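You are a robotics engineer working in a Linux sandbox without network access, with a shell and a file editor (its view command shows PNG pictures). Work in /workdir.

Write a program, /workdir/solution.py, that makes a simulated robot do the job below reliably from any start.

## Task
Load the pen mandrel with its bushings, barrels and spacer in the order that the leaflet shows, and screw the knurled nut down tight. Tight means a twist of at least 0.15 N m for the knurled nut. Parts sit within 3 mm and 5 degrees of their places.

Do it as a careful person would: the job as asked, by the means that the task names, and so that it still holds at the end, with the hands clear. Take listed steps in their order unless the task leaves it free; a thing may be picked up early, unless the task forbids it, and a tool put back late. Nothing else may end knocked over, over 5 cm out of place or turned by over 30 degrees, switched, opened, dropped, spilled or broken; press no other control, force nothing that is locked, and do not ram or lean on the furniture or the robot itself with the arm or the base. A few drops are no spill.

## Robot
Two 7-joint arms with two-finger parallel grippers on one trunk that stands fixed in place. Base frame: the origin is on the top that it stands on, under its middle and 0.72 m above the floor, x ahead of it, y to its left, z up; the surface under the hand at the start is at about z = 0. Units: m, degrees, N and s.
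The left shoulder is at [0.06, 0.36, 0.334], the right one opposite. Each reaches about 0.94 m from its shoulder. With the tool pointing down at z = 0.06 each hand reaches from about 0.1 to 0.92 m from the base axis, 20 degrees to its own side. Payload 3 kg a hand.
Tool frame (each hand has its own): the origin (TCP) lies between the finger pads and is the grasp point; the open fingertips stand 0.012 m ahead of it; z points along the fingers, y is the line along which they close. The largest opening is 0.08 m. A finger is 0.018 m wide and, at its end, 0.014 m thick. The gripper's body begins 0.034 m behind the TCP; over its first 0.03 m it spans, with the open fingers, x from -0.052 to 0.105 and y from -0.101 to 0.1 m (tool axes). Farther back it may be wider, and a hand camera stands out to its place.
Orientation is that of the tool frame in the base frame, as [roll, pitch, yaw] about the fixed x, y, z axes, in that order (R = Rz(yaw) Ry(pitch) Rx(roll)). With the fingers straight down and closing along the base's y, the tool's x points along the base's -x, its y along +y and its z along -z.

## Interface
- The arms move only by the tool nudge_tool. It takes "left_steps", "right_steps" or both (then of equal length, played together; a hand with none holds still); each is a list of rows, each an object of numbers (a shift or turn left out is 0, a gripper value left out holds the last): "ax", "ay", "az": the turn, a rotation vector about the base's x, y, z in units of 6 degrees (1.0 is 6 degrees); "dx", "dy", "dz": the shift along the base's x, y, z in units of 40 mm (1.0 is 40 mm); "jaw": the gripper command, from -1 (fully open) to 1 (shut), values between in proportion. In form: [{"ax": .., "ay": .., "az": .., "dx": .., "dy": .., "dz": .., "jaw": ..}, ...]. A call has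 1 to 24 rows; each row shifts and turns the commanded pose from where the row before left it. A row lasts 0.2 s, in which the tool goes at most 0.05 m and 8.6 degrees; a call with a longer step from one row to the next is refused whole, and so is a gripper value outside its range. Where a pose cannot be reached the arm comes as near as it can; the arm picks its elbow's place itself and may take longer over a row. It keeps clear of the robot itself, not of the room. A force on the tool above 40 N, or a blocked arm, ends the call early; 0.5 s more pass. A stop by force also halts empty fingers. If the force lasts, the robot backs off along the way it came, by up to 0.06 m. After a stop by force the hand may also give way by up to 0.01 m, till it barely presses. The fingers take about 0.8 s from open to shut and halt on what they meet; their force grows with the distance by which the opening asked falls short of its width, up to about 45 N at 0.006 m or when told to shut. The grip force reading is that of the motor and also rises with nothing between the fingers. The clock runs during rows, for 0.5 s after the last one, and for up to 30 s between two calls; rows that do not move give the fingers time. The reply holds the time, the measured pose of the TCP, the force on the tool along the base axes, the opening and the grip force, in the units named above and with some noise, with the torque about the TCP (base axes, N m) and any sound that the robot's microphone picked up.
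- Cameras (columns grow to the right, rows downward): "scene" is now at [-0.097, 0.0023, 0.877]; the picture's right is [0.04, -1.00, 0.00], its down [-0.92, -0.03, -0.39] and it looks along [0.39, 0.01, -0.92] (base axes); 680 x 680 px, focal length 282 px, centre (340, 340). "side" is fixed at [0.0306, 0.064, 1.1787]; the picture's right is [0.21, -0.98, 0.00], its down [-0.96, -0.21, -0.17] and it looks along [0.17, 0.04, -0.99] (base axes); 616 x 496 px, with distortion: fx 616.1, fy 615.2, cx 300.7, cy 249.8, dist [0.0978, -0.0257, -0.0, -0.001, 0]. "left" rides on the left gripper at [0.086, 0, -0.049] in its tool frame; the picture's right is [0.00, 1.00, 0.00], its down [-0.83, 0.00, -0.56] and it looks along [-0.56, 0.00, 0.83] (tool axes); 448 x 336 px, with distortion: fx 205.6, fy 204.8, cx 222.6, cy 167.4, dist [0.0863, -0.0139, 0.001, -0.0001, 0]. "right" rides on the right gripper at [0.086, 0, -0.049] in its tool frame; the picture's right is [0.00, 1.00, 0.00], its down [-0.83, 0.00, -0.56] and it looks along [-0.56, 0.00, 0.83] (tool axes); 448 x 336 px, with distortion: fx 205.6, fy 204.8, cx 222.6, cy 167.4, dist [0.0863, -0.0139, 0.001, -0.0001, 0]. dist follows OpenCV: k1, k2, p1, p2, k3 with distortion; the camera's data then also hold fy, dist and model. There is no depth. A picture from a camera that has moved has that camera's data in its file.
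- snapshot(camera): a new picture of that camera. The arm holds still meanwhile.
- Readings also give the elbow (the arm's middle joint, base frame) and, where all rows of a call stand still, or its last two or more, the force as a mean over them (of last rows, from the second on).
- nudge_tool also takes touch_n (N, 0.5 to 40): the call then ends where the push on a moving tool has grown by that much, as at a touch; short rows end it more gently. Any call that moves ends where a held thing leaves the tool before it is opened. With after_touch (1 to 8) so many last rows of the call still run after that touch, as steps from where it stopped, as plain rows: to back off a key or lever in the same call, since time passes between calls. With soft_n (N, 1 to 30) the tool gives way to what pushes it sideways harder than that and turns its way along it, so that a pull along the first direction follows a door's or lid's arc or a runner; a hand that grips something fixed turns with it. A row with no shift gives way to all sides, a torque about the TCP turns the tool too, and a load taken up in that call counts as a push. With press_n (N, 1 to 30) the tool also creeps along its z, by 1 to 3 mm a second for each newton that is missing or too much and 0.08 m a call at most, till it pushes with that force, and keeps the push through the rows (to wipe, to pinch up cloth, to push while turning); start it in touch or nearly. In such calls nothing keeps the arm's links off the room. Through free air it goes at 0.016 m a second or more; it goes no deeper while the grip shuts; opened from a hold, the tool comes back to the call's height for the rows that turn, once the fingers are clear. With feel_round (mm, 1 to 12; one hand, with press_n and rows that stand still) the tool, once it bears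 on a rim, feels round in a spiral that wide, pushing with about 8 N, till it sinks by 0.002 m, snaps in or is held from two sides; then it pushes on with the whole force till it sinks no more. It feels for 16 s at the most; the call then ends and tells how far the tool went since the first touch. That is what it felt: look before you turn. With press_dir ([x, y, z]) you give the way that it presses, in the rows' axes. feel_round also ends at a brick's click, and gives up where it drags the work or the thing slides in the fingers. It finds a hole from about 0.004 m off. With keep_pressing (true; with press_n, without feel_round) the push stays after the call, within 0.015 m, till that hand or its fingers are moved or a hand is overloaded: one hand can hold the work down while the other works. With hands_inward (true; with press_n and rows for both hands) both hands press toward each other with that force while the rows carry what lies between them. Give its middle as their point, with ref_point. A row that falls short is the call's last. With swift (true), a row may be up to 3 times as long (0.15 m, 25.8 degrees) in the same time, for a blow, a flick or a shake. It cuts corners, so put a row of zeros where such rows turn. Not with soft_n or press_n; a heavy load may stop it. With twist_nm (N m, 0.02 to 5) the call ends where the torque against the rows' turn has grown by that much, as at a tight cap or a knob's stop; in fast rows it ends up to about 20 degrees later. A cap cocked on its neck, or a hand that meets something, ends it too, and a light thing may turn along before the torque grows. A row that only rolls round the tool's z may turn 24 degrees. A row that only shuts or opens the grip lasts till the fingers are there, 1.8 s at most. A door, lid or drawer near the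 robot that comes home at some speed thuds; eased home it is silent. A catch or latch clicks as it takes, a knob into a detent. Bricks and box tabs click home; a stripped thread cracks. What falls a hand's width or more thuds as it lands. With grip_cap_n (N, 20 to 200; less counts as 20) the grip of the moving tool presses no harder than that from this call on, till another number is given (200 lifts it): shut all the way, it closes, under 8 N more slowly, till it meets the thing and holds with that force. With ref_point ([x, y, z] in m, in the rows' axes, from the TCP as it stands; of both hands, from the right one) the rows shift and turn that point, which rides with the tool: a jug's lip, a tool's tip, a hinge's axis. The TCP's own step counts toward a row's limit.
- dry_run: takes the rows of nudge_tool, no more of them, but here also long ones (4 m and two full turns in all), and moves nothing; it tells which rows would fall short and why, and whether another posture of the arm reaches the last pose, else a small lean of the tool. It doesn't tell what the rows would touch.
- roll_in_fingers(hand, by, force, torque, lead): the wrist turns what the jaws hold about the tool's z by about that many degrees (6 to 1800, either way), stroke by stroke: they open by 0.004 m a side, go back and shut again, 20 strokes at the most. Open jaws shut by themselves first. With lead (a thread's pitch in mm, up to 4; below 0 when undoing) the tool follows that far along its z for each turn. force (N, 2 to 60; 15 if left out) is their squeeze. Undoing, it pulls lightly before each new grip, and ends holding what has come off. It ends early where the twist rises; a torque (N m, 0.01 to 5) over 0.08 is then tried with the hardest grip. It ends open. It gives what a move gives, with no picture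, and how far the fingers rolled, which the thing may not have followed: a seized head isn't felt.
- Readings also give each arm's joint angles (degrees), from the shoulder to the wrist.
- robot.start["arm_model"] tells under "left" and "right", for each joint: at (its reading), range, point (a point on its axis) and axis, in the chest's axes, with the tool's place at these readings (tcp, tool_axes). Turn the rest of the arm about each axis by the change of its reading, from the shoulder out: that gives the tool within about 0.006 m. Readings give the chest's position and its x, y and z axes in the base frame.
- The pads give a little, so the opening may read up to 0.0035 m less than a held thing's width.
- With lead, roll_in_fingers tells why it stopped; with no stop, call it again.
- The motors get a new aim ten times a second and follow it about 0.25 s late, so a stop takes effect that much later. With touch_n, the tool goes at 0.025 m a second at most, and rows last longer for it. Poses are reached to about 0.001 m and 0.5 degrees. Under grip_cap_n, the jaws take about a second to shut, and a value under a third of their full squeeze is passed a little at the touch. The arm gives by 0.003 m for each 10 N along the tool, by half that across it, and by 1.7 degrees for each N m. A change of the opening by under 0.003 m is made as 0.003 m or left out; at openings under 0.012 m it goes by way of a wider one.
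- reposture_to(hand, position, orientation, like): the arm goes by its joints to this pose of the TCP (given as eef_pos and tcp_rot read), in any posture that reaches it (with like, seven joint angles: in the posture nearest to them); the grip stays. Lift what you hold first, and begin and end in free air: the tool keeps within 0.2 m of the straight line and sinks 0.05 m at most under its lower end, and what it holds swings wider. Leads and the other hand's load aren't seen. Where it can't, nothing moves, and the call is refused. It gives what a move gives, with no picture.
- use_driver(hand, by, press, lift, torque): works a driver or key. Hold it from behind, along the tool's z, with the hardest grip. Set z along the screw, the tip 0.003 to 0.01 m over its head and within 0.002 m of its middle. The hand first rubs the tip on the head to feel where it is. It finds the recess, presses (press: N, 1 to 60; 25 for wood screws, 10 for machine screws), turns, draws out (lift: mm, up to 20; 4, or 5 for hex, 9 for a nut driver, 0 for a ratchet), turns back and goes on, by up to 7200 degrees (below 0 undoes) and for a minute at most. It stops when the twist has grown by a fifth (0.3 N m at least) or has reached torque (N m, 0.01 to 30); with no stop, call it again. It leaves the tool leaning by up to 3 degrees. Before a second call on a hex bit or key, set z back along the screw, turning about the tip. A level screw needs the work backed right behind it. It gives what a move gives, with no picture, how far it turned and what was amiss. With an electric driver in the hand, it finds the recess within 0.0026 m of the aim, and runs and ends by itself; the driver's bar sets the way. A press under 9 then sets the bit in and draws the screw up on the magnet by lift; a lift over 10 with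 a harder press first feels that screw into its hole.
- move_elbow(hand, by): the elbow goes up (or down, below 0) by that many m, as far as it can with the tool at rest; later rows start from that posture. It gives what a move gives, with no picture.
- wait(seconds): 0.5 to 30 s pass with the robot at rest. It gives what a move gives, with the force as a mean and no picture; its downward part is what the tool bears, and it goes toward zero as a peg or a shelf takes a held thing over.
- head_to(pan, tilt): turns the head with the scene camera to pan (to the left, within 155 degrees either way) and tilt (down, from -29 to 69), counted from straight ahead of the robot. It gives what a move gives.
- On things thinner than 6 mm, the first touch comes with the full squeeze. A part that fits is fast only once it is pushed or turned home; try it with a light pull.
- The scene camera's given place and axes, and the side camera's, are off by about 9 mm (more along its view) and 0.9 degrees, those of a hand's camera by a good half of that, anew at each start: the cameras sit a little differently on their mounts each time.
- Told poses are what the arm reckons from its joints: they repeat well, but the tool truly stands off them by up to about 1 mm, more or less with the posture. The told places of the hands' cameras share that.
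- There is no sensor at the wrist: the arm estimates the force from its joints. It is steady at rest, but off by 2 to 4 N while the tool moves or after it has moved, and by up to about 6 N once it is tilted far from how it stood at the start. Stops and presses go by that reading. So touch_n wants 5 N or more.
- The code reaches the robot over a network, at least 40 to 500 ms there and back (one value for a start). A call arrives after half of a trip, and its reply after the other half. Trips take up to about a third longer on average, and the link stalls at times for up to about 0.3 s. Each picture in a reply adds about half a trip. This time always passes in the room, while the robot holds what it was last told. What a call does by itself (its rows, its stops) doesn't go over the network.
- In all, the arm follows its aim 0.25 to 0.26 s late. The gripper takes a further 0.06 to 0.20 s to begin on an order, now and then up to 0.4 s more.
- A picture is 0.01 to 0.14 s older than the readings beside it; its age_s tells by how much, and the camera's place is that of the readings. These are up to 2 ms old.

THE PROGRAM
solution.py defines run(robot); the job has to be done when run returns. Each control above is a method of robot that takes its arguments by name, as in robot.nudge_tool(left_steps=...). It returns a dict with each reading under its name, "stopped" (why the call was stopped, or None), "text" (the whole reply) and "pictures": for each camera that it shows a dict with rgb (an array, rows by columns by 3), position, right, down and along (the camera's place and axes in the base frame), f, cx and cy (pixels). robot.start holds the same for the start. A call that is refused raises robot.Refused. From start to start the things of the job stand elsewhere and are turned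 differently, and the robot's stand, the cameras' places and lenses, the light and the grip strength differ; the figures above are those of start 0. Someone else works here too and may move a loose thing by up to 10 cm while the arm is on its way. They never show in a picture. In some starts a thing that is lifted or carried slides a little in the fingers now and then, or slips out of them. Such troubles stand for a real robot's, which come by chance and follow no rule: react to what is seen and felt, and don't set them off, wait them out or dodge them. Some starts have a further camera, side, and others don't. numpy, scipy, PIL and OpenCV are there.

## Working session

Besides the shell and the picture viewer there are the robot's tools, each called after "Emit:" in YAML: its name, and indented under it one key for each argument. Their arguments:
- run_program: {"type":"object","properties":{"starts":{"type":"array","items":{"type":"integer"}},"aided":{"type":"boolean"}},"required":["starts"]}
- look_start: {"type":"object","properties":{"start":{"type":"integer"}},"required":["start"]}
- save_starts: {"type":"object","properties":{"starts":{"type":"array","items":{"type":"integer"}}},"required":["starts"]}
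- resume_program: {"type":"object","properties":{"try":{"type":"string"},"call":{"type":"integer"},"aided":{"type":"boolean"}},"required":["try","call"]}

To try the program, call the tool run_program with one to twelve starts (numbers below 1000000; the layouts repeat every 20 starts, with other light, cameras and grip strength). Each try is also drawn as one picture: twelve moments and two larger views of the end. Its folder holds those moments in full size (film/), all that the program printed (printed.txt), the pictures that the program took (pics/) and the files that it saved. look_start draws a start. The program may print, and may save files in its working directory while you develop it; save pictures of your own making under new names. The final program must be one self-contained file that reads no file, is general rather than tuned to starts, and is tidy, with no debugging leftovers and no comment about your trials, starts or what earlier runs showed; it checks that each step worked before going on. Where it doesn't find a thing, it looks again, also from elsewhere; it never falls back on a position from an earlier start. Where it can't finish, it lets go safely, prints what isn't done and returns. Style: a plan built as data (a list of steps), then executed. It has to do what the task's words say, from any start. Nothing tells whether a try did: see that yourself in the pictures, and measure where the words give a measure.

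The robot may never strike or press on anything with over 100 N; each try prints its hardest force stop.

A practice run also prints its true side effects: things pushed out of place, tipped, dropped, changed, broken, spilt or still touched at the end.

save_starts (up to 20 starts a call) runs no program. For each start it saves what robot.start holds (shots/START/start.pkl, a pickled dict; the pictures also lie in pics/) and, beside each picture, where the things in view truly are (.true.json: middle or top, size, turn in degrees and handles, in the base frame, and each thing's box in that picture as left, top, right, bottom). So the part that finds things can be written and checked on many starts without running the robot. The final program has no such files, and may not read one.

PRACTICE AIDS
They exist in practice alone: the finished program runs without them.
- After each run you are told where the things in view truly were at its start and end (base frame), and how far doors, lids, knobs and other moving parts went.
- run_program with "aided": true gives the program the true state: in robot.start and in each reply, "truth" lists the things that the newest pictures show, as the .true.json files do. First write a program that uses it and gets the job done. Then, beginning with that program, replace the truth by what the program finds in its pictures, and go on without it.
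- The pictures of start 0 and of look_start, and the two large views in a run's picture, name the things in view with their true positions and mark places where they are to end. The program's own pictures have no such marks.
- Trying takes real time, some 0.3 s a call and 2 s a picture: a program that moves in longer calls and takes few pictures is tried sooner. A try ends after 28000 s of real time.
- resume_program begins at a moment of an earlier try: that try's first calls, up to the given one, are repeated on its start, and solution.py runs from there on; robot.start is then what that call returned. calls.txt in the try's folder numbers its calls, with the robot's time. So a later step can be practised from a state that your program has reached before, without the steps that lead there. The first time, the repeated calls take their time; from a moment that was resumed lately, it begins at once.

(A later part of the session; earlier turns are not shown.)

```bash
cd /workdir; cat src/00_head.py src/10_geom.py
```

```text
"""Load the pen mandrel in the leaflet's order and screw the knurled nut down tight.

Lengths are in metres and angles in degrees. A pose is [x, y, z, yaw, tilt]: the place of the
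TCP, the heading of the hand's camera, and the lean of the tool about the line along which the
fingers close (0 is straight down, above 0 the camera's side rises).
"""

from dataclasses import dataclass, field

import cv2
import numpy as np
from scipy.ndimage import gaussian_filter1d, map_coordinates, maximum_filter, uniform_filter1d
from scipy.optimize import least_squares
from scipy.spatial.transform import Rotation


# ------------------------------------------------------------------------------------------
# The things of the job
# ------------------------------------------------------------------------------------------

@dataclass(frozen=True)
class Kind:
    name: str
    width: float
    height: float
    square: bool
    grip_depth: float = 0.0     # how far under its top the TCP is when it is loaded

    def underside(self, bore):
        """How far the part reaches below its centre when its bore points this way."""
        return (self.height * abs(bore[2]) + self.width * np.hypot(*bore[:2])) / 2


STEEL = Kind("steel bushing", 0.013, 0.014, False)
WALNUT = Kind("long walnut barrel", 0.021, 0.053, True, 0.002)
BRASS = Kind("brass bushing", 0.016, 0.012, False)
MAPLE = Kind("short maple barrel", 0.021, 0.041, True, 0.002)
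SPACER = Kind("spacer", 0.017, 0.012, False)
NUT = Kind("knurled nut", 0.024, 0.014, False)
KINDS = (STEEL, WALNUT, BRASS, MAPLE, SPACER, NUT)

FOOT = np.array([0.076, 0.111, 0.018])      # the mandrel's wooden foot
COLLAR_TOP = 0.034
ROD_TOP = 0.188
ROD_RADIUS = 0.0031
LEAFLET_WIDTH, LEAFLET_LENGTH, LEAFLET_LEAN, LEAFLET_DEPTH = 0.42, 0.297, 27.0, 0.193

UP = np.array([0.0, 0.0, 1.0])
FINGERTIP = 0.012                           # how far the fingertips stand ahead of the TCP
TRAVEL_HEIGHT = 0.255                       # the longest part clears the rod at this height


# ------------------------------------------------------------------------------------------
# Geometry: poses, the arms' chains and what they must keep clear of
# ------------------------------------------------------------------------------------------

def turn(axis, degrees):
    """Rotation matrices about one axis, for any array of angles."""
    angle = np.radians(np.asarray(degrees, float))[..., None, None]
    cross = np.cross(np.eye(3), axis)
    return np.eye(3) + np.sin(angle) * cross + (1 - np.cos(angle)) * (cross @ cross)


def tool_axes(pose):
    return turn(UP, pose[..., 3]) @ turn([0, 1, 0], 180 + pose[..., 4])


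def heading(degrees):
    return turn(UP, degrees)[..., 0]


def wrap(degrees, period=360):
    return (degrees + period / 2) % period - period / 2


def raised(pose, by):
    return pose + np.multiply.outer(by, [0, 0, 1, 0, 0])


def backed_off(pose, height):
    """The pose drawn back till the TCP is that high, on a slant of half the tool's tilt."""
    along = tool_axes(pose * [1, 1, 1, 1, 0.5])[..., 2]
    moved = np.array(pose, float)
    moved[..., :3] += along * ((height - moved[..., 2]) / along[..., 2])[..., None]
    return moved


def between(start, goal, fractions, pivot=None):
    """Poses from start to goal: on a straight line, or swung round the pivot."""
    start, goal = np.broadcast_arrays(start, goal)
    poses = start + np.multiply.outer(fractions, goal - start)
    if pivot is not None:
        ends = [np.log((p[..., :2] - pivot[:2]) @ [1, 1j]) for p in (start, goal)]
        arm = np.exp(ends[0] + np.multiply.outer(fractions, ends[1] - ends[0]))
        poses[..., 0], poses[..., 1] = pivot[0] + arm.real, pivot[1] + arm.imag
    return poses


def box(centre, size, axes=np.eye(3), radius=0.0):
    """An obstacle: a box, grown all round by the radius."""
    return np.array(centre, float), axes, np.array(size) / 2, radius


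def capsule(a, b, radius):
    a, b = np.array(a, float), np.array(b, float)
    axes = Rotation.align_vectors([b - a], [UP])[0].as_matrix()
    return box((a + b) / 2, [0, 0, np.linalg.norm(b - a)], axes, radius)


def distance(points, obstacles):
    """Distance from each point to the nearest obstacle, below 0 inside one."""
    points = np.asarray(points)
    nearest = np.full(points.shape[:-1], np.inf)
    for centre, axes, half, radius in obstacles:
        out = np.abs((points - centre) @ axes) - half
        gap = np.linalg.norm(np.maximum(out, 0), axis=-1) + np.minimum(out.max(-1), 0)
        nearest = np.minimum(nearest, gap - radius)
    return nearest


def gripper_spheres(opening):
    """Spheres [x, y, z, radius] in the tool frame that cover the hand; the fingers' six come first."""
    fingers = [[0, side * (opening / 2 + out), z, radius] for side in (1, -1)
               for out, z, radius in ((0.007, 0.003, 0.010), (0.012, -0.012, 0.012), (0.016, -0.027, 0.013))]
    body = ([[0, y, -0.055, 0.023] for y in np.linspace(-0.082, 0.082, 11)]
            + [[0, y, -0.087, 0.031] for y in np.linspace(-0.074, 0.074, 7)])
    back = [[-0.037, y, z, 0.018] for y in (-0.009, 0.009) for z in (-0.059, -0.078)]
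    camera = [[0.092, 0, -0.066, 0.020], [0.062, 0, -0.088, 0.014], [0.038, 0, -0.100, 0.015]]
    wrist = [[0, 0.058, -0.125, 0.036], [0, -0.070, -0.112, 0.022], [0, 0, -0.130, 0.046],
             [0, 0, -0.165, 0.048], [0, 0, -0.207, 0.052], [0, 0, -0.245, 0.048]]
    return np.array(fingers + body + back + camera + wrist)


def clearance(centres, radii, obstacles):
    """The least gap between an arm's spheres and the obstacles or, fingers aside, the bench."""
    return np.minimum((distance(centres, obstacles) - radii).min(-1), (centres[..., 2] - radii)[..., 6:].min(-1))


class Chain:
    """One arm's kinematics, for many postures at once."""

    def __init__(self, model, chest):
        self.at, self.limits = np.array(model["at"]), np.array(model["range"])
        self.points = np.array(model["point"]) + chest
        self.axes = np.array(model["axis"]) / np.linalg.norm(model["axis"], axis=1)[:, None]
        self.tcp = np.array(model["tcp"]) + chest
        self.tool = Rotation.from_matrix(np.array(model["tool_axes"]).T).as_matrix()
        self.shoulder = self.points[0]

    def forward(self, joints):
        """The TCP, the tool's axes, and each joint's point and axis."""
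        rotation = np.broadcast_to(np.eye(3), joints.shape[:-1] + (3, 3))
        shift, points, axes = np.zeros(3), [], []
        for i, (point, axis) in enumerate(zip(self.points, self.axes)):
            points.append(rotation @ point + shift)
            axes.append(rotation @ axis)
            rotation = rotation @ turn(axis, joints[..., i] - self.at[i])
            shift = points[-1] - rotation @ point
        return rotation @ self.tcp + shift, rotation @ self.tool, np.stack(points, -2), np.stack(axes, -2)

    def track(self, joints, poses, swivel=0.0):
        """The postures along paths of poses, with the least joint motion as the arm picks them, and
        the degrees that each has to spare at the joints' ends. A swivel, in degrees of joint motion
        for each pose, takes the elbow round the line from shoulder to wrist meanwhile."""
        joints = np.broadcast_to(joints, poses.shape[1:-1] + (7,))
        drift = np.zeros(joints.shape) + [-1, 0, 1, 0, 0, 0, 0]
        postures, spare = [], []
        for pose, wanted in zip(poses, tool_axes(poses)):
            for correction in range(3):
                tcp, tool, points, axes = self.forward(joints)
                error = np.concatenate([pose[..., :3] - tcp, np.cross(tool, wanted, axis=-2).sum(-1) / 2], -1)
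                rates = np.concatenate([np.cross(axes, tcp[..., None, :] - points), axes], -1)
                gram = np.swapaxes(rates, -1, -2) @ rates + 1e-4 * np.eye(6)
                joints = joints + np.degrees(rates @ np.linalg.solve(gram, error[..., None]))[..., 0]
                if correction == 0 and np.any(swivel):
                    idle = np.linalg.svd(rates)[0][..., 6]
                    drift = idle * np.where(np.sum(idle * drift, -1) < 0, -1, 1)[..., None]
                    joints = joints + drift * np.asarray(swivel)[..., None]
            room = np.minimum(joints - self.limits[:, 0], self.limits[:, 1] - joints).min(-1)
            spare.append(np.where(np.linalg.norm(error, axis=-1) < 0.003, room, -90))
            postures.append(joints)
        return np.array(postures), np.array(spare)

    def spheres(self, joints, opening):
        """Centres and radii of spheres that cover the arm from the fingers up to the upper arm."""
        tcp, tool, points, axes = self.forward(joints)
        hand = gripper_spheres(opening)
        upper, elbow, wrist = points[..., 2, :], points[..., 3, :], points[..., 5, :]
        elbow_axis, wrist_axis, forearm = axes[..., 3, :], axes[..., 5, :], axes[..., 4, :]
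        forearm = forearm * np.sign(np.sum(forearm * (elbow - wrist), -1))[..., None]
        links = [(wrist, 0.055), (wrist + 0.04 * wrist_axis, 0.055), (wrist + 0.08 * wrist_axis, 0.052),
                 (wrist + 0.08 * forearm + 0.08 * wrist_axis, 0.04),
                 (wrist + 0.15 * forearm + 0.06 * wrist_axis, 0.045),
                 (wrist + 0.23 * forearm, 0.06), (wrist + 0.31 * forearm, 0.06),
                 (elbow + 0.05 * elbow_axis, 0.062), (elbow - 0.05 * elbow_axis, 0.062),
                 (0.25 * self.shoulder + 0.75 * upper, 0.062), (0.55 * self.shoulder + 0.45 * upper, 0.062)]
        centres = np.concatenate([tcp[..., None, :] + hand[:, :3] @ np.swapaxes(tool, -1, -2),
                                  np.stack([centre for centre, _ in links], -2)], -2)
        return centres, np.r_[hand[:, 3], [radius for _, radius in links]]

    def stand(self):
        """The arm's foot and column."""
        foot = self.shoulder * [1, 1, 0]
        return [capsule(foot - 0.05 * UP, foot + 0.01 * UP, 0.073), capsule(foot, foot + 0.24 * UP, 0.060),
                box(foot + [-0.064, 0, 0.007], [0.18, 0.175, 0.014]),
                capsule(foot + [-0.06, 0, 0.05], foot + [0, 0, 0.07], 0.07)]

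    def body(self, joints):
        """The arm above its column, as obstacles."""
        across = 0.06 * self.forward(joints)[3][1]
        centres, radii = self.spheres(joints, 0.08)
        return ([capsule(self.shoulder - across, self.shoulder + across, 0.064)]
                + [capsule(self.shoulder + side * across, self.shoulder - 0.15 * UP, 0.060) for side in (1, -1)]
                + [box(centre, [0, 0, 0], radius=radius + 0.01) for centre, radius in zip(centres, radii)
                   if radius > 0.039]
                + [box(centres[:6].mean(0) + 0.06 * UP, [0, 0, 0], radius=0.115)])


LEAST_CLEARANCE, JOINT_MARGIN = 0.003, 1.5
CAMERA_POST = [capsule([0, 0, -0.05], [0, 0, 0.04], 0.056), box([-0.028, 0, 0.108], [0.20, 0.066, 0.036]),
               capsule([0.015, 0, 0.11], [-0.16, 0, 0.85], 0.025)]
WALL_AND_SHELF = [box([0.87, 0, 0.5], [0.4, 3, 2]), box([0.72, 0, 0.59], [0.38, 3, 0.14])]


@dataclass
class Reach:
    """A way to bring a hand to a pose: across to the hover pose, into a posture, then down."""
    choice: int
    pose: np.ndarray
    hover: np.ndarray
    posture: np.ndarray
    clearance: float
    merit: float


def find_reaches(chain, joints, start, poses, hovers, merits, opening, obstacles):
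    """The ways in which an arm can get to one of these poses untouched, best first."""
    hand = gripper_spheres(opening)
    way_down = between(hovers, poses, np.linspace(0, 1, 13))
    spread = hand[:, :3] @ np.swapaxes(tool_axes(poses), -1, -2)
    room = np.full(len(poses), np.inf)
    for level in way_down[::-1]:
        free = room > LEAST_CLEARANCE
        room[free] = np.minimum(room[free], clearance(level[free, None, :3] + spread[free], hand[:, 3], obstacles))
    order = np.argsort(-(merits + worth(room)))
    order = order[room[order] > LEAST_CLEARANCE]
    reaches = []
    for batch in np.array_split(order, 1 + len(order) // 32):
        if len(batch) == 0 or (reaches and reaches[0].merit > merits[batch[0]] + worth(room[batch[0]])):
            break
        across, spare = chain.track(joints, between(start, hovers[batch], np.linspace(0, 1, 19)[1:], chain.shoulder))
        gap = clearance(*chain.spheres(across[2::3], opening), obstacles).min(0)
        usable = (spare.min(0) > JOINT_MARGIN) & (gap > LEAST_CLEARANCE)
        if not usable.any():
            continue
        batch, arrival = batch[usable], across[-1][usable]
        swivelled, spare = chain.track(arrival, np.tile(hovers[batch], (8, 2, 1, 1)), np.array([[-12.0], [12.0]]))
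        swivelled, spare = swivelled[1::2], np.minimum.accumulate(spare)[1::2]
        postures = np.concatenate([arrival[None], swivelled.reshape(8, -1, 7)])
        spare = np.concatenate([np.full((1, len(batch)), 90), spare.reshape(8, -1)])
        down, spare_down = chain.track(postures, np.repeat(way_down[:, None, batch], 9, 1))
        spare = np.minimum(spare, spare_down.min(0))
        gap = clearance(*chain.spheres(down[[0, 3, 6, 8, 10, 11, 12]], opening), obstacles).min(0)
        gap = np.minimum(gap, room[batch])
        merit = (merits[batch] + worth(gap) + 0.3 * np.minimum(spare, 10) - 3
                 - 0.01 * np.abs(postures - arrival).max(-1) - (postures[..., 2] / 35) ** 2)
        merit[(spare < JOINT_MARGIN) | (gap < LEAST_CLEARANCE)] = -np.inf
        for column, (row, index) in enumerate(zip(merit.argmax(0), batch)):
            if np.isfinite(merit[row, column]):
                reaches.append(Reach(index, poses[index], hovers[index], postures[row, column],
                                     gap[row, column], merit[row, column]))
        reaches.sort(key=lambda reach: -reach.merit)
    return reaches


def worth(gap):
    """What a clearance counts for in a reach's merit: much while it is small, nothing more once ample."""
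    return np.interp(gap, [0, 0.010, 0.020, 0.035], [-40, -10, -3, 0])
```

```bash
cd /workdir; cat src/20_view.py src/25_scene.py src/40_arm.py
```

```text
# ------------------------------------------------------------------------------------------
# Pictures
# ------------------------------------------------------------------------------------------

def camera_axes(picture):
    return Rotation.from_matrix(np.array([picture["right"], picture["down"], picture["along"]]).T).as_matrix()


class View:
    """A picture and its camera. A hand's camera is placed by the hand's reading and its mount."""

    def __init__(self, picture, arm=None):
        self.rgb = picture["rgb"].astype(np.float32)
        self.size = np.array(self.rgb.shape[1::-1])
        self.focal = np.array([picture["f"], picture.get("fy", picture["f"])])
        self.middle = np.array([picture["cx"], picture["cy"]])
        self.distortion = np.array(picture.get("dist", np.zeros(5)), float)
        self.place, self.axes = np.array(picture["position"], float), camera_axes(picture)
        if arm:
            self.tcp, self.tool, self.opening = arm.position, self.axes @ arm.camera_axes.T, arm.opening
            self.told = self.tcp + self.tool @ arm.camera_place, self.axes
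            self.remount(arm.mount)

    def remount(self, mount):
        """Shift and turn the camera from its told place, in its own axes."""
        place, axes = self.told
        self.place, self.axes = place + axes @ mount[:3], axes @ Rotation.from_rotvec(mount[3:]).as_matrix()
        return self

    def project(self, points):
        local = (points - self.place) @ self.axes
        flat = local[..., :2] / np.maximum(local[..., 2:], 1e-3)
        k1, k2, p1, p2, k3 = self.distortion
        r2 = np.minimum((flat * flat).sum(-1, keepdims=True), 3.0)
        skew = 2 * flat * (flat @ [p2, p1])[..., None] + r2 * [p2, p1]
        return (flat * (1 + r2 * (k1 + r2 * (k2 + r2 * k3))) + skew) * self.focal + self.middle

    def shows(self, pixels, margin=2):
        return ((pixels > margin) & (pixels < self.size - 1 - margin)).all(-1)


def sample(image, pixels):
    """The image's values at an array of pixels [column, row], with a last axis for its channels."""
    layers = np.moveaxis(np.atleast_3d(image), -1, 0)
    return np.stack([map_coordinates(layer, [pixels[..., 1], pixels[..., 0]], order=1, mode="nearest")
                     for layer in layers], -1)


def grid(centre, half, step, z=0.0):
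    """Points of a level square, with x along the first axis and y along the second."""
    offsets = np.arange(-round(half / step), round(half / step) + 1) * step
    return np.stack(np.broadcast_arrays(centre[0] + offsets[:, None], centre[1] + offsets, z), -1)


@dataclass(eq=False)
class Part:
    """A loose part. Its lean is 0 when it stands, 90 when its top points along its yaw, 180 on its head."""
    kind: Kind
    centre: np.ndarray
    yaw: float = 0.0
    lean: float = 0.0
    score: float = 0.0

    @property
    def axes(self):
        return turn(UP, self.yaw) @ turn([0, 1, 0], self.lean)

    @property
    def obstacle(self):
        return box(self.centre, [self.kind.width, self.kind.width, self.kind.height], self.axes)


def search(score, start, steps, counts, rounds=3):
    """The best-scoring values on a grid round the start, then on ever finer grids round the best."""
    best, steps = np.array(start, float), np.array(steps, float)
    for _ in range(rounds):
        axes = [value + step * np.arange(-count, count + 1) for value, step, count in zip(best, steps, counts)]
        trials = np.stack(np.meshgrid(*axes), -1).reshape(-1, len(best))
        scores = np.concatenate([score(batch) for batch in np.array_split(trials, 1 + len(trials) // 2000)])
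        best, steps, counts = trials[scores.argmax()], steps / 2.5, np.minimum(counts, 2)
    return best, scores.max()


def frame(width, length, inset, count=12):
    """Points round a rectangle about the origin, that far inside its edges."""
    along = np.linspace(-0.45, 0.45, count)
    return np.concatenate([np.c_[0 * along + side * (width / 2 - inset), along * length] for side in (1, -1)]
                          + [np.c_[along * width, 0 * along + side * (length / 2 - inset)] for side in (1, -1)])


def standing_out(view, image, inside, outside):
    """How much higher the image is at the inside points than at the outside ones."""
    inner, outer = view.project(inside), view.project(outside)
    step = (sample(image, inner) - sample(image, outer))[..., 0]
    return np.mean(step * view.shows(inner) * view.shows(outer), -1)


def placed(points, places):
    """Points of a thing's own frame in the base frame, for each place [x, y, yaw] of the thing."""
    return points @ np.swapaxes(turn(UP, places[..., 2]), -1, -2) + places[..., None, :] * [1, 1, 0]


def find_foot(view):
    """The rough place [x, y, yaw] of the mandrel's foot, a wooden slab on the green bench."""
    logs = np.log(view.rgb + 8)
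    redness = logs[..., 0] - logs[..., 1]
    bench = np.median(sample(redness, view.project(grid([0.27, 0], 0.18, 0.01))))
    wood = cv2.GaussianBlur(np.clip((redness - bench) / 0.4, 0, 1), (0, 0), 1)
    rings = [np.pad(frame(*FOOT[:2], inset, 6), ((0, 0), (0, 1)), constant_values=FOOT[2]) for inset in (0.012, -0.014)]
    place, score = search(lambda places: standing_out(view, wood, *[placed(ring, places) for ring in rings]),
                          [0.27, 0, 0], [0.01, 0.01, 15], [22, 45, 6], 4)
    return place if score > 0.5 else None


def find_leaflet(views, start=(0.47, 0.0, 0.0), steps=(0.012, 0.015, 4), counts=(10, 32, 7)):
    """The place [x, y, yaw] of the lower edge of the leaflet, a white card that leans back."""
    slope = turn([0, 1, 0], LEAFLET_LEAN)
    rings = [(frame(LEAFLET_LENGTH, LEAFLET_WIDTH, inset) + [LEAFLET_LENGTH / 2, 0]) @ slope.T[[2, 1]]
             for inset in (0.006, -0.006)]
    whites = [cv2.GaussianBlur(np.log(cv2.morphologyEx(view.rgb.min(2), cv2.MORPH_CLOSE, np.ones((5, 5))) + 8), (0, 0), 1)
              for view in views]
    place, score = search(lambda places: sum(standing_out(view, white, *[placed(ring, places) for ring in rings])
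                                             for view, white in zip(views, whites)), start, steps, counts)
    return place if score > 0.25 else None


def leaflet_obstacle(place):
    axes = turn(UP, place[2]) @ turn([0, 1, 0], LEAFLET_LEAN)
    return box(place * [1, 1, 0] + axes @ [0.06, 0, LEAFLET_LENGTH / 2], [0.12, LEAFLET_WIDTH, LEAFLET_LENGTH], axes, 0.004)


# ------------------------------------------------------------------------------------------
# The arms
# ------------------------------------------------------------------------------------------

class Trouble(Exception):
    """A step did not work."""


class Link:
    """The line to the robot; it keeps the newest readings."""

    def __init__(self, robot):
        self.robot, self.readings = robot, robot.start

    def call(self, control, **arguments):
        try:
            reply = getattr(self.robot, control)(**arguments)
        except self.robot.Refused as refusal:
            raise Trouble(f"{control} was refused: {refusal}") from refusal
        if "left_eef_pos" in reply:
            self.readings = reply
        return reply


def rows_along(positions, attitudes):
    """Rows for nudge_tool that lead from the first place and attitude through the others."""
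    attitudes = Rotation.from_matrix(attitudes)
    turns = (attitudes[1:] * attitudes[:-1].inv()).as_rotvec(degrees=True) / 6
    shifts = np.diff(positions, axis=0) / 0.04
    return [dict(zip(("dx", "dy", "dz", "ax", "ay", "az"), row)) for row in np.c_[shifts, turns].tolist()]


class Arm:
    def __init__(self, link, side):
        self.link, self.side = link, side
        start = link.readings
        self.chain = Chain(start["arm_model"][side], np.array(start["chest position"]))
        self.camera_place = (start["pictures"][side]["position"] - self.position) @ self.axes
        self.camera_axes = self.axes.T @ camera_axes(start["pictures"][side])
        self.mount = np.zeros(6)        # how the camera truly sits off its told place
        self.last_yaw = 0.0             # keeps count of whole turns
        self.aim = self.position, self.axes
        self.trail = []                 # the way back to the parking place
        mirror = 1 if side == "left" else -1
        self.parking = np.array([0.38, 0.50 * mirror, 0.38, 24 * mirror, 0])
        self.parked = np.array([24 * mirror, -38, 0, 147, 0, 71, 0], float)

    def reading(self, name):
        return np.array(self.link.readings[f"{self.side}_{name}"], float)

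    @property
    def position(self):
        return self.reading("eef_pos")

    @property
    def axes(self):
        return Rotation.from_euler("xyz", self.reading("tcp_rot"), degrees=True).as_matrix()

    @property
    def joints(self):
        return self.reading("joint angles")

    @property
    def opening(self):
        return float(self.reading("gripper_width"))

    @property
    def pose(self):
        x, y, z = self.axes.T
        yaw = self.last_yaw + wrap(np.degrees(np.arctan2(-y[0], y[1])) - self.last_yaw)
        return np.r_[self.position, yaw, np.degrees(np.arctan2(x[2], -z[2]))]

    def look(self):
        return View(self.link.call("snapshot", camera=self.side)["pictures"][self.side], self)

    def control(self, name, **arguments):
        """A control that moves this arm by itself."""
        reply = self.link.call(name, hand=self.side, **arguments)
        self.aim = self.position, self.axes
        return reply

    def play(self, positions, attitudes, **options):
        """Lead the tool through places and attitudes, a row each; tells why it was stopped, if it was."""
        for first in range(0, len(positions), 22):
            places, axes = positions[first:first + 22], attitudes[first:first + 22]
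            rows = rows_along(np.vstack([self.aim[0], places]), np.concatenate([self.aim[1][None], axes]))
            stopped = self.link.call("nudge_tool", **{f"{self.side}_steps": rows + [{}]}, **options)["stopped"]
            self.last_yaw = self.pose[3]
            if stopped or np.linalg.norm(self.position - places[-1]) > 0.004:
                self.aim = self.position, self.axes
                return stopped or "it fell short"
            self.aim = places[-1], axes[-1]
        return None

    def try_move(self, goal, pivot=None, pace=0.04, **options):
        fine = between(self.pose, goal, np.linspace(0, 1, 21), pivot)
        length = np.linalg.norm(np.diff(fine[:, :3], axis=0), axis=1).max() * 20
        count = int(max(length / pace, np.linalg.norm(fine[-1, 3:] - fine[0, 3:]) / 7)) + 1
        poses = between(self.pose, goal, np.arange(1, count + 1) / count, pivot)
        return self.play(poses[:, :3], tool_axes(poses), **options)

    def move(self, goal, pivot=None, pace=0.04, **options):
        stopped = self.try_move(goal, pivot, pace, **options)
        if stopped:
            raise Trouble(f"the {self.side} hand did not get where it was sent: {stopped}")

    def shift(self, steps, **options):
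        """Shift the tool from its aim by these steps, a row each."""
        return self.play(self.aim[0] + np.cumsum(steps, axis=0), np.tile(self.aim[1], (len(steps), 1, 1)), **options)

    def sink(self, by, pace=0.01, **options):
        """Straight down, or up for a value below 0."""
        count = int(abs(by) / pace) + 1
        return self.shift([-by / count * UP] * count, **options)

    def set_opening(self, opening):
        self.link.call("nudge_tool", **{f"{self.side}_steps": [{"jaw": float(1 - opening / 0.04)}]})

    def swivel(self, posture):
        """Change the posture in small steps, so that the tool hardly stirs."""
        start, (position, axes) = self.joints, self.aim
        place = dict(position=position.tolist(),
                     orientation=Rotation.from_matrix(axes).as_euler("xyz", degrees=True).tolist())
        count = int(np.ceil((np.abs(posture - start).max() - 4) / 25))
        for step in range(1, count + 1):
            like = start + (posture - start) * step / count
            stopped = self.control("reposture_to", like=like.tolist(), **place)["stopped"]
            if stopped:
                raise Trouble(f"the {self.side} arm could not change its posture: {stopped}")
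            self.aim = position, axes

    def travel(self, hover, posture):
        """Across to a hover pose, swinging round the shoulder, and into a posture."""
        self.trail.append([self.pose, self.joints, None])
        self.move(hover, self.chain.shoulder)
        self.trail[-1][2] = self.joints
        self.swivel(posture)

    def retrace(self):
        """Undo the last travel."""
        pose, posture, arrival = self.trail[-1]
        if arrival is not None:
            self.swivel(arrival)
        self.move(pose, self.chain.shoulder)
        self.swivel(posture)
        self.trail.pop()
```

```bash
cd /workdir; cat src/50_job.py dev/aid.py dev/log.py dev/collect.py
```

```text
# ------------------------------------------------------------------------------------------
# The job
# ------------------------------------------------------------------------------------------

def lowest_tcp(tilt):
    """The height of the TCP at which the fingertips just clear the bench."""
    return FINGERTIP * np.cos(np.radians(tilt)) + 0.009 * np.abs(np.sin(np.radians(tilt))) + 0.0015


@dataclass
class Grasps:
    """Ways to take a part: the hand's poses, and the tilt at which each would put it down again."""
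    poses: np.ndarray
    merits: np.ndarray
    put_tilts: np.ndarray
    opening: float


def straight_grasps(part):
    """Grasps from straight above on a standing part, the only kind that goes on to the rod."""
    kind = part.kind
    yaws = part.yaw + np.arange(-450, 451, 90) if kind.square else np.arange(-360, 360, 10.0)
    height = max(kind.height - kind.grip_depth, lowest_tcp(0))
    poses = np.array([[*part.centre[:2], height, yaw, 0] for yaw in yaws])
    return Grasps(poses, 0 * yaws, 0 * yaws, kind.width + 0.013)


def any_grasps(part):
    """Grasps at any tilt; on a fallen part, those that can stand it up again are preferred."""
    kind, lying = part.kind, 0 < part.lean < 180
    if lying or kind.square:
        faces, skews = part.yaw + np.arange(-540, 541, 180 if lying else 90), (0, -12, 12, -24, 24)
    else:
        faces, skews = np.arange(-360, 360, 10.0), (0,)
    face, skew, tilt, aside = [values.ravel() for values in np.meshgrid(faces, skews, np.arange(-40, 61, 10.0), (0, -0.004, 0.004))]
    lean = part.lean * (np.cos(np.radians(face - part.yaw)) if lying else 1)
    period = 360 if kind is NUT else 180
    lowest_put = -40 if kind.square else -30
    choices = np.stack([tilt - lean + turns * period for turns in (-1, 0, 1)])
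    askew = np.abs(choices - np.clip(choices, lowest_put, 50))
    upright, askew = np.take_along_axis(choices, askew.argmin(0)[None], 0)[0], askew.min(0)
    put = np.clip(upright, lowest_put, 50)
    stands = askew <= 11
    useful = stands | ((part.lean == 180) & (np.abs(put - tilt) >= 80))
    top = part.axes[:, 2] * (np.sign(lean * (tilt - put)) if lying else np.ones_like(tilt))[:, None]
    places = part.centre + top * (kind.height / 2 - 0.006 if kind.square and not lying else 0.010 * kind.square)
    places = places + heading(face) * aside[:, None]
    places[:, 2] = np.maximum(places[:, 2], lowest_tcp(tilt))
    merits = -0.1 * np.abs(tilt) - 0.3 * np.abs(skew) - 1500 * np.abs(aside) - 35 * ~useful
    width = kind.width * (1.32 if kind.square else 1)
    return Grasps(np.c_[places, face + skew, tilt], merits, np.where(useful, put, tilt), width + 0.012)


class Job:
    def __init__(self, robot):
        self.link = Link(robot)
        self.arms = [Arm(self.link, "left"), Arm(self.link, "right")]
        self.loader = None      # the arm that works at the rod
        self.at_rod = None      # its reach to the rod
        self.foot = None        # [x, y, yaw] of the mandrel
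        self.leaflet = None     # [x, y, yaw] of the leaflet's lower edge
        self.parts = []         # the loose parts
        self.loaded = []        # the kinds on the rod, from below
        self.held = None        # the part in the fingers, as it stood, and the tool's place and axes then

    # -- getting about ---------------------------------------------------------------------

    @property
    def rod(self):
        return self.foot * [1, 1, 0]

    @property
    def seat(self):
        return COLLAR_TOP + sum(kind.height for kind in self.loaded)

    def other(self, arm):
        return self.arms[arm is self.arms[0]]

    def mandrel(self, loaded):
        """The foot, the rod and the parts on it, as obstacles."""
        axes, seat = turn(UP, self.foot[2]), COLLAR_TOP
        shapes = [box(self.rod + FOOT[2] / 2 * UP, FOOT, axes), capsule(self.rod, self.rod + (COLLAR_TOP - 0.008) * UP, 0.008),
                  capsule(self.rod, self.rod + (ROD_TOP - 0.003) * UP, 0.004)]
        for kind in loaded:
            shapes.append(box(self.rod + (seat + kind.height / 2) * UP, [kind.width, kind.width, kind.height], axes))
            seat += kind.height
        return shapes

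    def room(self, arm):
        """What this arm must keep clear of, but for the mandrel and the parts."""
        other = self.other(arm)
        return (CAMERA_POST + WALL_AND_SHELF + arm.chain.stand() + other.chain.stand()
                + other.chain.body(other.parked if other.trail else other.joints) + [leaflet_obstacle(self.leaflet)])

    def obstacles(self, arm, but=None):
        return self.room(arm) + self.mandrel(self.loaded) + [part.obstacle for part in self.parts if part is not but]

    def plan(self, arm, poses, merits, opening, obstacles):
        """The best reach of an arm from where it is to one of these poses, or None."""
        outward = poses[:, :2] - arm.chain.shoulder[:2]
        twist = np.abs(poses[:, 3] - np.degrees(np.arctan2(outward[:, 1], outward[:, 0])))
        usable = np.flatnonzero(twist < 205)
        poses, hovers = poses[usable], backed_off(poses[usable], np.maximum(poses[usable, 2], TRAVEL_HEIGHT))
        reaches = find_reaches(arm.chain, arm.joints, arm.pose, poses, hovers, (merits - 0.01 * twist)[usable], opening, obstacles)
        if not reaches:
            return None
        reaches[0].choice = usable[reaches[0].choice]
        return reaches[0]

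    def go(self, arm, reach):
        """Bring an arm to a reach's hover pose, with the other arm out of the way."""
        self.park(self.other(arm))
        arm.travel(reach.hover, reach.posture)

    def go_back(self, arm, pose, obstacles):
        """Bring an arm over a pose that it has had before, if need be by the way that it came."""
        while (reach := self.plan(arm, pose[None], 0, arm.opening, obstacles)) is None:
            if not arm.trail:
                raise Trouble(f"the {arm.side} arm finds no free way")
            arm.retrace()
        arm.travel(reach.hover, reach.posture)

    def park(self, arm):
        if arm.trail:
            self.go_back(arm, arm.parking, self.obstacles(arm))
            arm.trail.clear()

    def look_at(self, arm, point, yaws, tilts, merits=0.0):
        """A view of a point on the bench from one of these attitudes, or None if the arm cannot give one."""
        poses = np.array([[*point[:2], 0, yaw, tilt] for yaw in yaws for tilt in tilts], float)
        camera, along = tool_axes(poses) @ arm.camera_place, tool_axes(poses) @ arm.camera_axes[:, 2]
        poses[:, :3] += along * ((TRAVEL_HEIGHT + camera[:, 2:]) / along[:, 2:]) - camera
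        reach = self.plan(arm, poses, merits - 0.1 * np.abs(poses[:, 4] - tilts[0]), 0.08, self.obstacles(arm))
        if reach is None:
            return None
        self.go(arm, reach)
        return arm.look()

    # -- finding things --------------------------------------------------------------------

    def park_both(self):
        for arm in self.arms:
            arm.travel(arm.parking, arm.parked)
            arm.trail.clear()

    def find_mandrel(self):
        for pan, tilt in ((0, 65), (20, 60), (-20, 60)):
            self.link.call("head_to", pan=pan, tilt=tilt)
            view = View(self.link.call("snapshot", camera="scene")["pictures"]["scene"])
            self.foot, self.leaflet = find_foot(view), find_leaflet([view])
            if self.foot is not None and self.leaflet is not None:
                self.loader = max(self.arms, key=lambda arm: -abs(np.linalg.norm((self.rod - arm.chain.shoulder)[:2]) - 0.48))
                return
        raise Trouble("the mandrel or the leaflet is not to be seen")

    def calibrate(self):
        """See the foot from several sides with each hand; this gives the cameras' mounts and the rod's place."""
        for arm in (self.other(self.loader), self.loader):
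            outward = self.rod - arm.chain.shoulder
            facing = np.degrees(np.arctan2(outward[1], outward[0]))
            views = []
            for side, opening in ((-110, 0.08), (-20, 0.05), (70, 0.03), (160, 0.05)):
                yaws = facing + side + np.arange(-30, 31, 10)
                poses = np.array([[*(self.rod + heading(facing) * out)[:2], TRAVEL_HEIGHT, yaw, tilt]
                                  for out in (0, 0.04, 0.08) for yaw in yaws for tilt in (0, 10)])
                merits = -100 * np.linalg.norm(poses[:, :2] - self.rod[:2], axis=1) - 0.1 * np.abs(poses[:, 3] - facing - side) - 0.2 * poses[:, 4]
                reach = self.plan(arm, poses, merits, 0.08, self.obstacles(arm))
                if reach:
                    self.go(arm, reach)
                    arm.set_opening(opening)
                    views.append(arm.look())
            self.fit_mount(arm, views)
            views += self.scan(arm)
        quarters = self.foot[2] + np.arange(-180, 181, 90)
        poses = np.array([[*self.rod[:2], LOWEST_AT_ROD, yaw, 0] for yaw in quarters])
        self.at_rod = self.plan(self.loader, poses, -0.04 * np.abs(quarters - facing), 0.04, self.room(self.loader))
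        if self.at_rod is None:
            raise Trouble("no arm reaches the rod")
        self.survey()

    def scan(self, arm):
        arm.set_opening(0.08)
        side = np.sign(arm.chain.shoulder[1])
        views = []
        for point in ((0.15, 0.0), (0.35, 0.0), (0.35, 0.25 * side), (0.18, 0.20 * side)):
            views.append(self.look_at(arm, np.array(point), np.arange(-240, 241, 30), (30, 20, 10, 0)))
        return [view for view in views if view]

    # -- handling parts --------------------------------------------------------------------

    def pick(self, arm, part, reach, opening):
        """Take a part, looking at it on the way down."""
        self.go(arm, reach)
        arm.set_opening(opening)
        pose, views = reach.pose.copy(), [arm.look()]
        guard = dict(touch_n=12) if reach.clearance < 0.012 else {}
        for gap in (0.09, 0.035):
            self.check_still_there(arm, part, views)
            arm.move(backed_off(pose, max(pose[2], part.centre[2] * 2) + gap), **guard)
            views.append(arm.look())
            seen = refit(part, views[1:], self)
            if seen is None or np.linalg.norm(seen.centre - part.centre) > 0.008:
                self.parts.remove(part)
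                raise Trouble(f"the {part.kind.name} is not where it was")
            pose[:2] += (seen.centre - part.centre)[:2]
            pose[3] += wrap(seen.yaw - part.yaw, 90) if part.kind.square or part.lean == 90 else 0
            part.centre, part.yaw = seen.centre, seen.yaw
        arm.move(pose, pace=0.01, touch_n=12)
        arm.set_opening(0)
        self.parts.remove(part)
        if abs(arm.opening - part.kind.width + 0.001) > 0.003:
            arm.set_opening(opening)
            raise Trouble(f"what the fingers shut on is not the {part.kind.name}")
        self.held = Hold(arm, part)
        arm.move(backed_off(pose, TRAVEL_HEIGHT), pace=0.025)

    def check_still_there(self, arm, part, views):
        pass

    def free_spots(self, arm):
        """Places on the bench with much room round them, where the loading hand works easily; the best first."""
        spots = grid([0.28, self.rod[1] / 2], 0.3, 0.02).reshape(-1, 3)
        tall = self.room(self.loader) + self.mandrel(self.loaded)
        gap = np.min([distance(spots + height * UP, tall) for height in (0.02, 0.06, 0.11, 0.2)], axis=0)
        gap = np.minimum(gap, distance(spots + 0.01 * UP, [part.obstacle for part in self.parts]) + 0.04)
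        merit = np.minimum(gap, 0.14)
        for worker in {arm, self.loader}:
            reach = np.linalg.norm((spots - worker.chain.shoulder)[:, :2], axis=1)
            merit -= np.maximum(np.abs(reach - 0.46) - 0.08, 0) + 0.02 * np.abs(reach - 0.46)
        chosen = []
        while len(chosen) < 6:
            chosen.append(spots[merit.argmax()])
            merit[np.linalg.norm(spots - chosen[-1], axis=1) < 0.05] = -np.inf
        return chosen

    def put_down(self, arm, tilt):
        """Put what the hand holds on a free spot, with the tool at this tilt."""
        hold = self.held
        poses, merits = [], []
        for rank, spot in enumerate(self.free_spots(arm)):
            for yaw in np.arange(-330, 331, 15.0):
                pose = np.array([*spot, yaw, tilt])
                centre, axes = tool_axes(pose) @ hold.centre, tool_axes(pose) @ hold.axes
                pose[:2] -= centre[:2]
                pose[2] = max(hold.kind.underside(axes[:, 2]) - centre[2] + 0.0005, lowest_tcp(tilt) - 0.0005)
                poses.append(pose)
                merits.append(-3.0 * rank)
        opening = hold.kind.width + 0.013
        reach = self.plan(arm, np.array(poses), np.array(merits), opening, self.obstacles(arm))
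        if reach is None:
            raise Trouble(f"there is no free spot for the {hold.kind.name}")
        self.go(arm, reach)
        arm.move(backed_off(reach.pose, reach.pose[2] + 0.015), pace=0.03)
        arm.try_move(reach.pose, pace=0.005, touch_n=8)
        self.let_go(arm)
        expected = hold.part(arm)
        arm.move(backed_off(reach.pose, reach.pose[2] + 0.06), pace=0.02)
        views = [arm.look()]
        arm.move(reach.hover)
        views.append(arm.look())
        self.update(views, expected)

    def let_go(self, arm):
        arm.set_opening(self.held.kind.width + 0.013)
        self.held = None

    def move_aside(self, part):
        """Put a part upright where the loading hand can take it from above."""
        grasps = any_grasps(part)
        for _ in range(2):
            options = [(self.plan(arm, grasps.poses, grasps.merits, grasps.opening, self.obstacles(arm, part)), arm) for arm in self.arms]
            options = [(reach.merit + 3 * (arm is self.loader), reach, arm) for reach, arm in options if reach]
            if options:
                _, reach, arm = max(options, key=lambda option: option[0])
                self.pick(arm, part, reach, grasps.opening)
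                self.put_down(arm, grasps.put_tilts[reach.choice])
                return
            for arm in self.arms:
                self.park(arm)
        raise Trouble(f"neither hand reaches the {part.kind.name}")

    def straight_reach(self, part, loaded=None):
        if part.lean:
            return None
        grasps = straight_grasps(part)
        return self.plan(self.loader, grasps.poses, grasps.merits, grasps.opening, self.obstacles(self.loader, part))

    def fetch(self, kind):
        """Bring a part of this kind over the rod, upright in the loading hand."""
        for _ in range(4):
            parts = [part for part in self.parts if part.kind is kind]
            if not parts:
                raise Trouble(f"no {kind.name} is to be seen")
            options = [(self.straight_reach(part), part) for part in parts]
            reach, part = max(options, key=lambda option: option[0].merit if option[0] else -np.inf)
            if reach and reach.clearance > 0.007:
                self.pick(self.loader, part, reach, kind.width + 0.013)
                self.go_back(self.loader, self.at_rod.pose, self.room(self.loader))
                return
            self.move_aside(part)
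        raise Trouble(f"the {kind.name} could not be brought within reach")

    def aim_at_rod(self, target):
        """Bring the held part's lower end just over the rod's top, always from above, which takes up the joints' play."""
        arm = self.loader
        for _ in range(4):
            miss = (target - self.held.tip(arm)) * [1, 1, 0]
            drop = self.held.tip(arm)[2] - (ROD_TOP + 0.004)
            if np.linalg.norm(miss) < 0.0003 and abs(drop) < 0.0015:
                break
            lift = max(0.010 - drop, 0.0)
            stopped = arm.shift([lift * UP, miss] + [-(lift + drop) / 4 * UP] * 4)
            if stopped:
                raise Trouble(stopped)

    def thread_on(self):
        """Feel the held part on to the rod."""
        arm = self.loader
        for offset in PECKS:
            self.aim_at_rod(self.rod + arm.axes[:, :2] @ offset)
            arm.sink(0.010, pace=0.002, touch_n=10)
            if self.held.tip(arm)[2] < ROD_TOP - 0.004:
                return
        raise Trouble(f"the {self.held.kind.name} does not go on to the rod")

    def load(self, kind):
        arm = self.loader
        self.fetch(kind)
        arm.look()
        self.thread_on()
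        to_seat = self.held.tip(arm)[2] - self.seat
        arm.sink(min(to_seat + 0.002, arm.position[2] - LOWEST_AT_ROD), pace=0.005, touch_n=12)
        print("   seat gap", self.held.tip(arm)[2] - self.seat)
        self.let_go(arm)
        self.loaded.append(kind)
        arm.look()
        arm.sink(arm.position[2] - 0.21, pace=0.02)
        arm.look()
        arm.move(self.at_rod.hover)
        arm.look()

    def screw_down(self, kind):
        arm = self.loader
        self.fetch(kind)
        arm.look()
        self.aim_at_rod(self.rod)
        arm.sink(0.010, pace=0.002, touch_n=8)
        arm.look()
        for n in range(3):
            self.link.call("nudge_tool", **{f"{arm.side}_steps": [{"az": -2}] * 4}, press_n=5)
            arm.look()
        for n in range(2):
            arm.control("roll_in_fingers", by=1800, force=15, torque=0.25, lead=1.0)
            arm.look()
        self.let_go(arm)
        arm.sink(-0.06)
        arm.look()


PECKS = [(0, 0)] + [(radius * np.cos(angle), radius * np.sin(angle)) for radius, count in ((0.0012, 6), (0.0024, 12))
                    for angle in np.arange(count) * 2 * np.pi / count]
LOWEST_AT_ROD = 0.160


class Hold:
    """A part as it sits in the fingers, in the tool frame."""

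    def __init__(self, arm, part):
        self.kind = part.kind
        self.centre = (part.centre - arm.position) @ arm.axes * [1, 0, 1]
        self.axes = arm.axes.T @ part.axes

    def tip(self, arm):
        """The middle of the part's lower end."""
        return arm.position + arm.axes @ (self.centre - self.axes[:, 2] * self.kind.height / 2)

    def part(self, arm):
        return Part(self.kind, arm.position + arm.axes @ self.centre)


PLAN = [
    ("park the arms", Job.park_both),
    ("find the mandrel and the leaflet", Job.find_mandrel),
    ("calibrate the hands' cameras", Job.calibrate),
    *[(f"load the {kind.name}", Job.load, kind) for kind in (STEEL, WALNUT, BRASS, MAPLE, STEEL, SPACER)],
    ("screw the nut down", Job.screw_down, NUT),
]


def run(robot):
    job = Job(robot)
    for title, action, *arguments in PLAN:
        print("STEP", title)
        for attempt in range(3):
            try:
                action(job, *arguments)
                break
            except Trouble as trouble:
                print("TROUBLE", trouble)
                job.recover()
        else:
            print("not done:", title)
            return


# ---- truth in place of vision ----------------------------------------------------------------
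def _parts(things):
    out=[]
    for t in things:
        k=[k for k in KINDS if k.name in t['name']]
        if k and t['centre'][2]<.035: out.append(Part(k[0],np.array(t['centre']),t['yaw']+90*(t['tilt']>45),90.*round(t['tilt']/90)))
    return out
def _merge(job,things):
    for p in _parts(things):
        if not any(q.kind is p.kind and np.linalg.norm(q.centre-p.centre)<.006 for q in job.parts):
            if p.kind is not STEEL: job.parts=[q for q in job.parts if q.kind is not p.kind]
            job.parts.append(p)
    print('      parts',[(p.kind.name[:5],p.centre.tolist(),p.yaw,p.lean) for p in job.parts])
def refit(part,views,job):
    c=[p for p in _parts(views[-1].truth) if p.kind is part.kind and np.linalg.norm(p.centre-part.centre)<.015]
    return c[0] if c else None
def fit_mount(self,arm,views):
    c=np.array([[.2,.1],[.2,0],[.2,-.05],[.25,.15]]); self.foot=np.r_[c[np.linalg.norm(c-self.foot[:2],axis=1).argmin()],0]
    L=[t for v in views for t in v.truth if 'leaflet' in t['name']]
    if L: self.leaflet=np.r_[np.array(L[0]['centre'][:2])-heading(L[0]['yaw']+90)[:2]*.0965,L[0]['yaw']+90]
def survey(self): _merge(self,[t for v in DEV['views'] for t in v['truth']])
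def update(self,views,expected): _merge(self,views[-1].truth+views[0].truth)
def recover(self):
    self.link.call('wait',seconds=2)
    for arm in self.arms:
        if self.held and arm.trail and arm.opening<.004: self.held=None
        if arm.position[2]<.25: arm.try_move(backed_off(arm.pose,TRAVEL_HEIGHT))
    if self.held: self.put_down(self.loader if self.loader.trail else self.other(self.loader),0)
    self.parts=[]; _merge(self,[t for arm in self.arms for v in self.scan(arm) for t in v.truth])
Job.fit_mount,Job.survey,Job.update,Job.recover=fit_mount,survey,update,recover


# ---- development wrapper -------------------------------------------------------------------
import time, pickle, sys, os
np.set_printoptions(precision=4,suppress=True,linewidth=200)
DEV=dict(views=[],n=0,t0=time.time())
def _things(r):
    t=r.get('truth') or []
    return t['things'] if isinstance(t,dict) else t
def _short(r):
    return ' | '.join(l for l in r['text'].split('\n') if not l.startswith(('left','right','chest','head','clock','truth')))[:500]
_call=Link.call
def call(self,control,**a):
    r=_call(self,control,**a); h=a.get('hand') or ('left' if 'left_steps' in a else 'right'); DEV['n']+=1; DEV['last']=r
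    if control not in('snapshot','dry_run'):
        f=sys._getframe(1); who=[]
        while f and len(who)<9: who.append(f.f_code.co_name); f=f.f_back
        who=[w for w in who if w in Job.__dict__][:1]
        print('  %3d'%DEV['n'],control[:4],h[0],*who,*['%s=%s'%(k,v) for k,v in a.items() if k in('touch_n','press_n','twist_nm','by')],np.round(np.array(r[h+'_eef_pos'])*1e3,1).tolist(),r[h+'_tcp_rot'],'F',r[h+'_contact_force'],'Tz',r[h+'_torque'][2],'w',r[h+'_gripper_width'],'t',r['clock'],_short(r))
    return r
Link.call=call
_look=Arm.look
def look(self):
    v=_look(self); v.truth=_things(DEV['last']); f=sys._getframe(1); job=DEV['job']
    pic=DEV['last']['pictures'][self.side]
    DEV['views'].append(dict(n=DEV['n'],who=f.f_code.co_name,side=self.side,pic={k:x for k,x in pic.items() if k!='rgb'},png=cv2.imencode('.png',pic['rgb'])[1],tcp=v.tcp,opening=v.opening,camera_place=self.camera_place,camera_axes=self.camera_axes,mount=self.mount.copy(),truth=v.truth,
        held=job.held and job.held.kind.name,loaded=[k.name for k in job.loaded],joints={a.side:a.joints for a in job.arms},foot=job.foot,leaflet=job.leaflet))
    if job.held and v.truth:
        t=[x for x in v.truth if job.held.kind.name in x['name'] and np.linalg.norm(np.array(x['centre'])-v.tcp)<.05]
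        if t: print('      HELD',t[0]['centre'],t[0]['yaw'],t[0]['tilt'],'off model mm',np.round((np.array(t[0]['centre'])-v.tcp)@v.tool*1e3-job.held.centre*1e3,1))
    return v
Arm.look=look
_init=Job.__init__
def init(self,robot): _init(self,robot); DEV['job']=self
Job.__init__=init
_plan=Job.plan
def plan(self,arm,poses,*a,**k):
    t=time.time(); r=_plan(self,arm,poses,*a,**k)
    print('      plan',arm.side,sys._getframe(1).f_code.co_name,len(poses),r and (r.pose.round(3).tolist(),'gap %.0f merit %.0f'%(r.clearance*1e3,r.merit)),'%.1fs'%(time.time()-t)); return r
Job.plan=plan
_run=run
def run(robot):
    DEV.update(views=[],n=0,t0=time.time())
    try: _run(robot)
    finally:
        pickle.dump(dict(views=DEV['views'],start={k:v for k,v in robot.start.items() if k not in('pictures',)}),open('views.pkl','wb')); print('real s',int(time.time()-DEV['t0']))


def collect(self):
    rng=np.random.default_rng(int(self.link.robot.start['left_eef_pos'][0]*1e4))
    def where(kind,tag):
        t=_things(self.link.call('snapshot',camera='side'))
        print(tag,[(x['centre'],x['size'],x['yaw'],x['tilt']) for x in t if kind.name in x['name']]); return t
    for part in list(self.parts):
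        if part not in self.parts: continue
        try:
            g=any_grasps(part); best=[(self.plan(arm,g.poses,g.merits,g.opening,self.obstacles(arm,part)),arm) for arm in self.arms]
            best=[b for b in best if b[0]]
            if not best: continue
            reach,arm=max(best,key=lambda b:b[0].merit+3*bool(b[1].trail))
            self.pick(arm,part,reach,g.opening); arm.look()
            spots=self.free_spots(arm); spot=spots[rng.integers(4)]
            G=np.array([[*spot[:2],TRAVEL_HEIGHT,y,0] for y in range(-180,181,30)])
            r=self.plan(arm,G,0,.04,self.obstacles(arm)); self.go(arm,r); arm.look()
            d=heading(rng.uniform(0,360))*.5; row=dict(dx=float(d[0]),dy=float(d[1])); p0=arm.position
            self.link.call('nudge_tool',**{arm.side+'_steps':[row,dict(row,jaw=0.),row,row]}); arm.aim=arm.position,arm.axes; self.held=None
            print('DROP',part.kind.name,p0,d*2)
            self.link.call('wait',seconds=1); v=arm.look(); print('   after 1s',[(x['centre'],x['yaw'],x['tilt']) for x in v.truth if part.kind.name in x['name']])
            self.link.call('wait',seconds=4); v=arm.look(); print('   after 5s',[(x['centre'],x['yaw'],x['tilt']) for x in v.truth if part.kind.name in x['name']])
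            new=[p for p in _parts(v.truth) if p.kind is part.kind and not any(np.linalg.norm(q.centre-p.centre)<.004 for q in self.parts)]
            if new:
                p=new[0]; self.parts.append(p)
                G=np.array([[*p.centre[:2],.06,y,t] for y in range(-180,181,30) for t in (40,0,-30)])
                r=self.plan(arm,G,rng.uniform(0,20,len(G)),.04,self.obstacles(arm))
                if r:
                    self.go(arm,r); arm.look(); arm.move(backed_off(r.pose,.11)); arm.look(); arm.move(r.pose); arm.look(); arm.move(r.hover)
        except Trouble as e:
            print('TROUBLE',e); self.recover()
    for arm in self.arms: self.scan(arm)
    for arm in self.arms: self.park(arm)
    print('END',_things(self.link.call('snapshot',camera='side'))[:7])
PLAN[3:]=[('collect',collect)]
```

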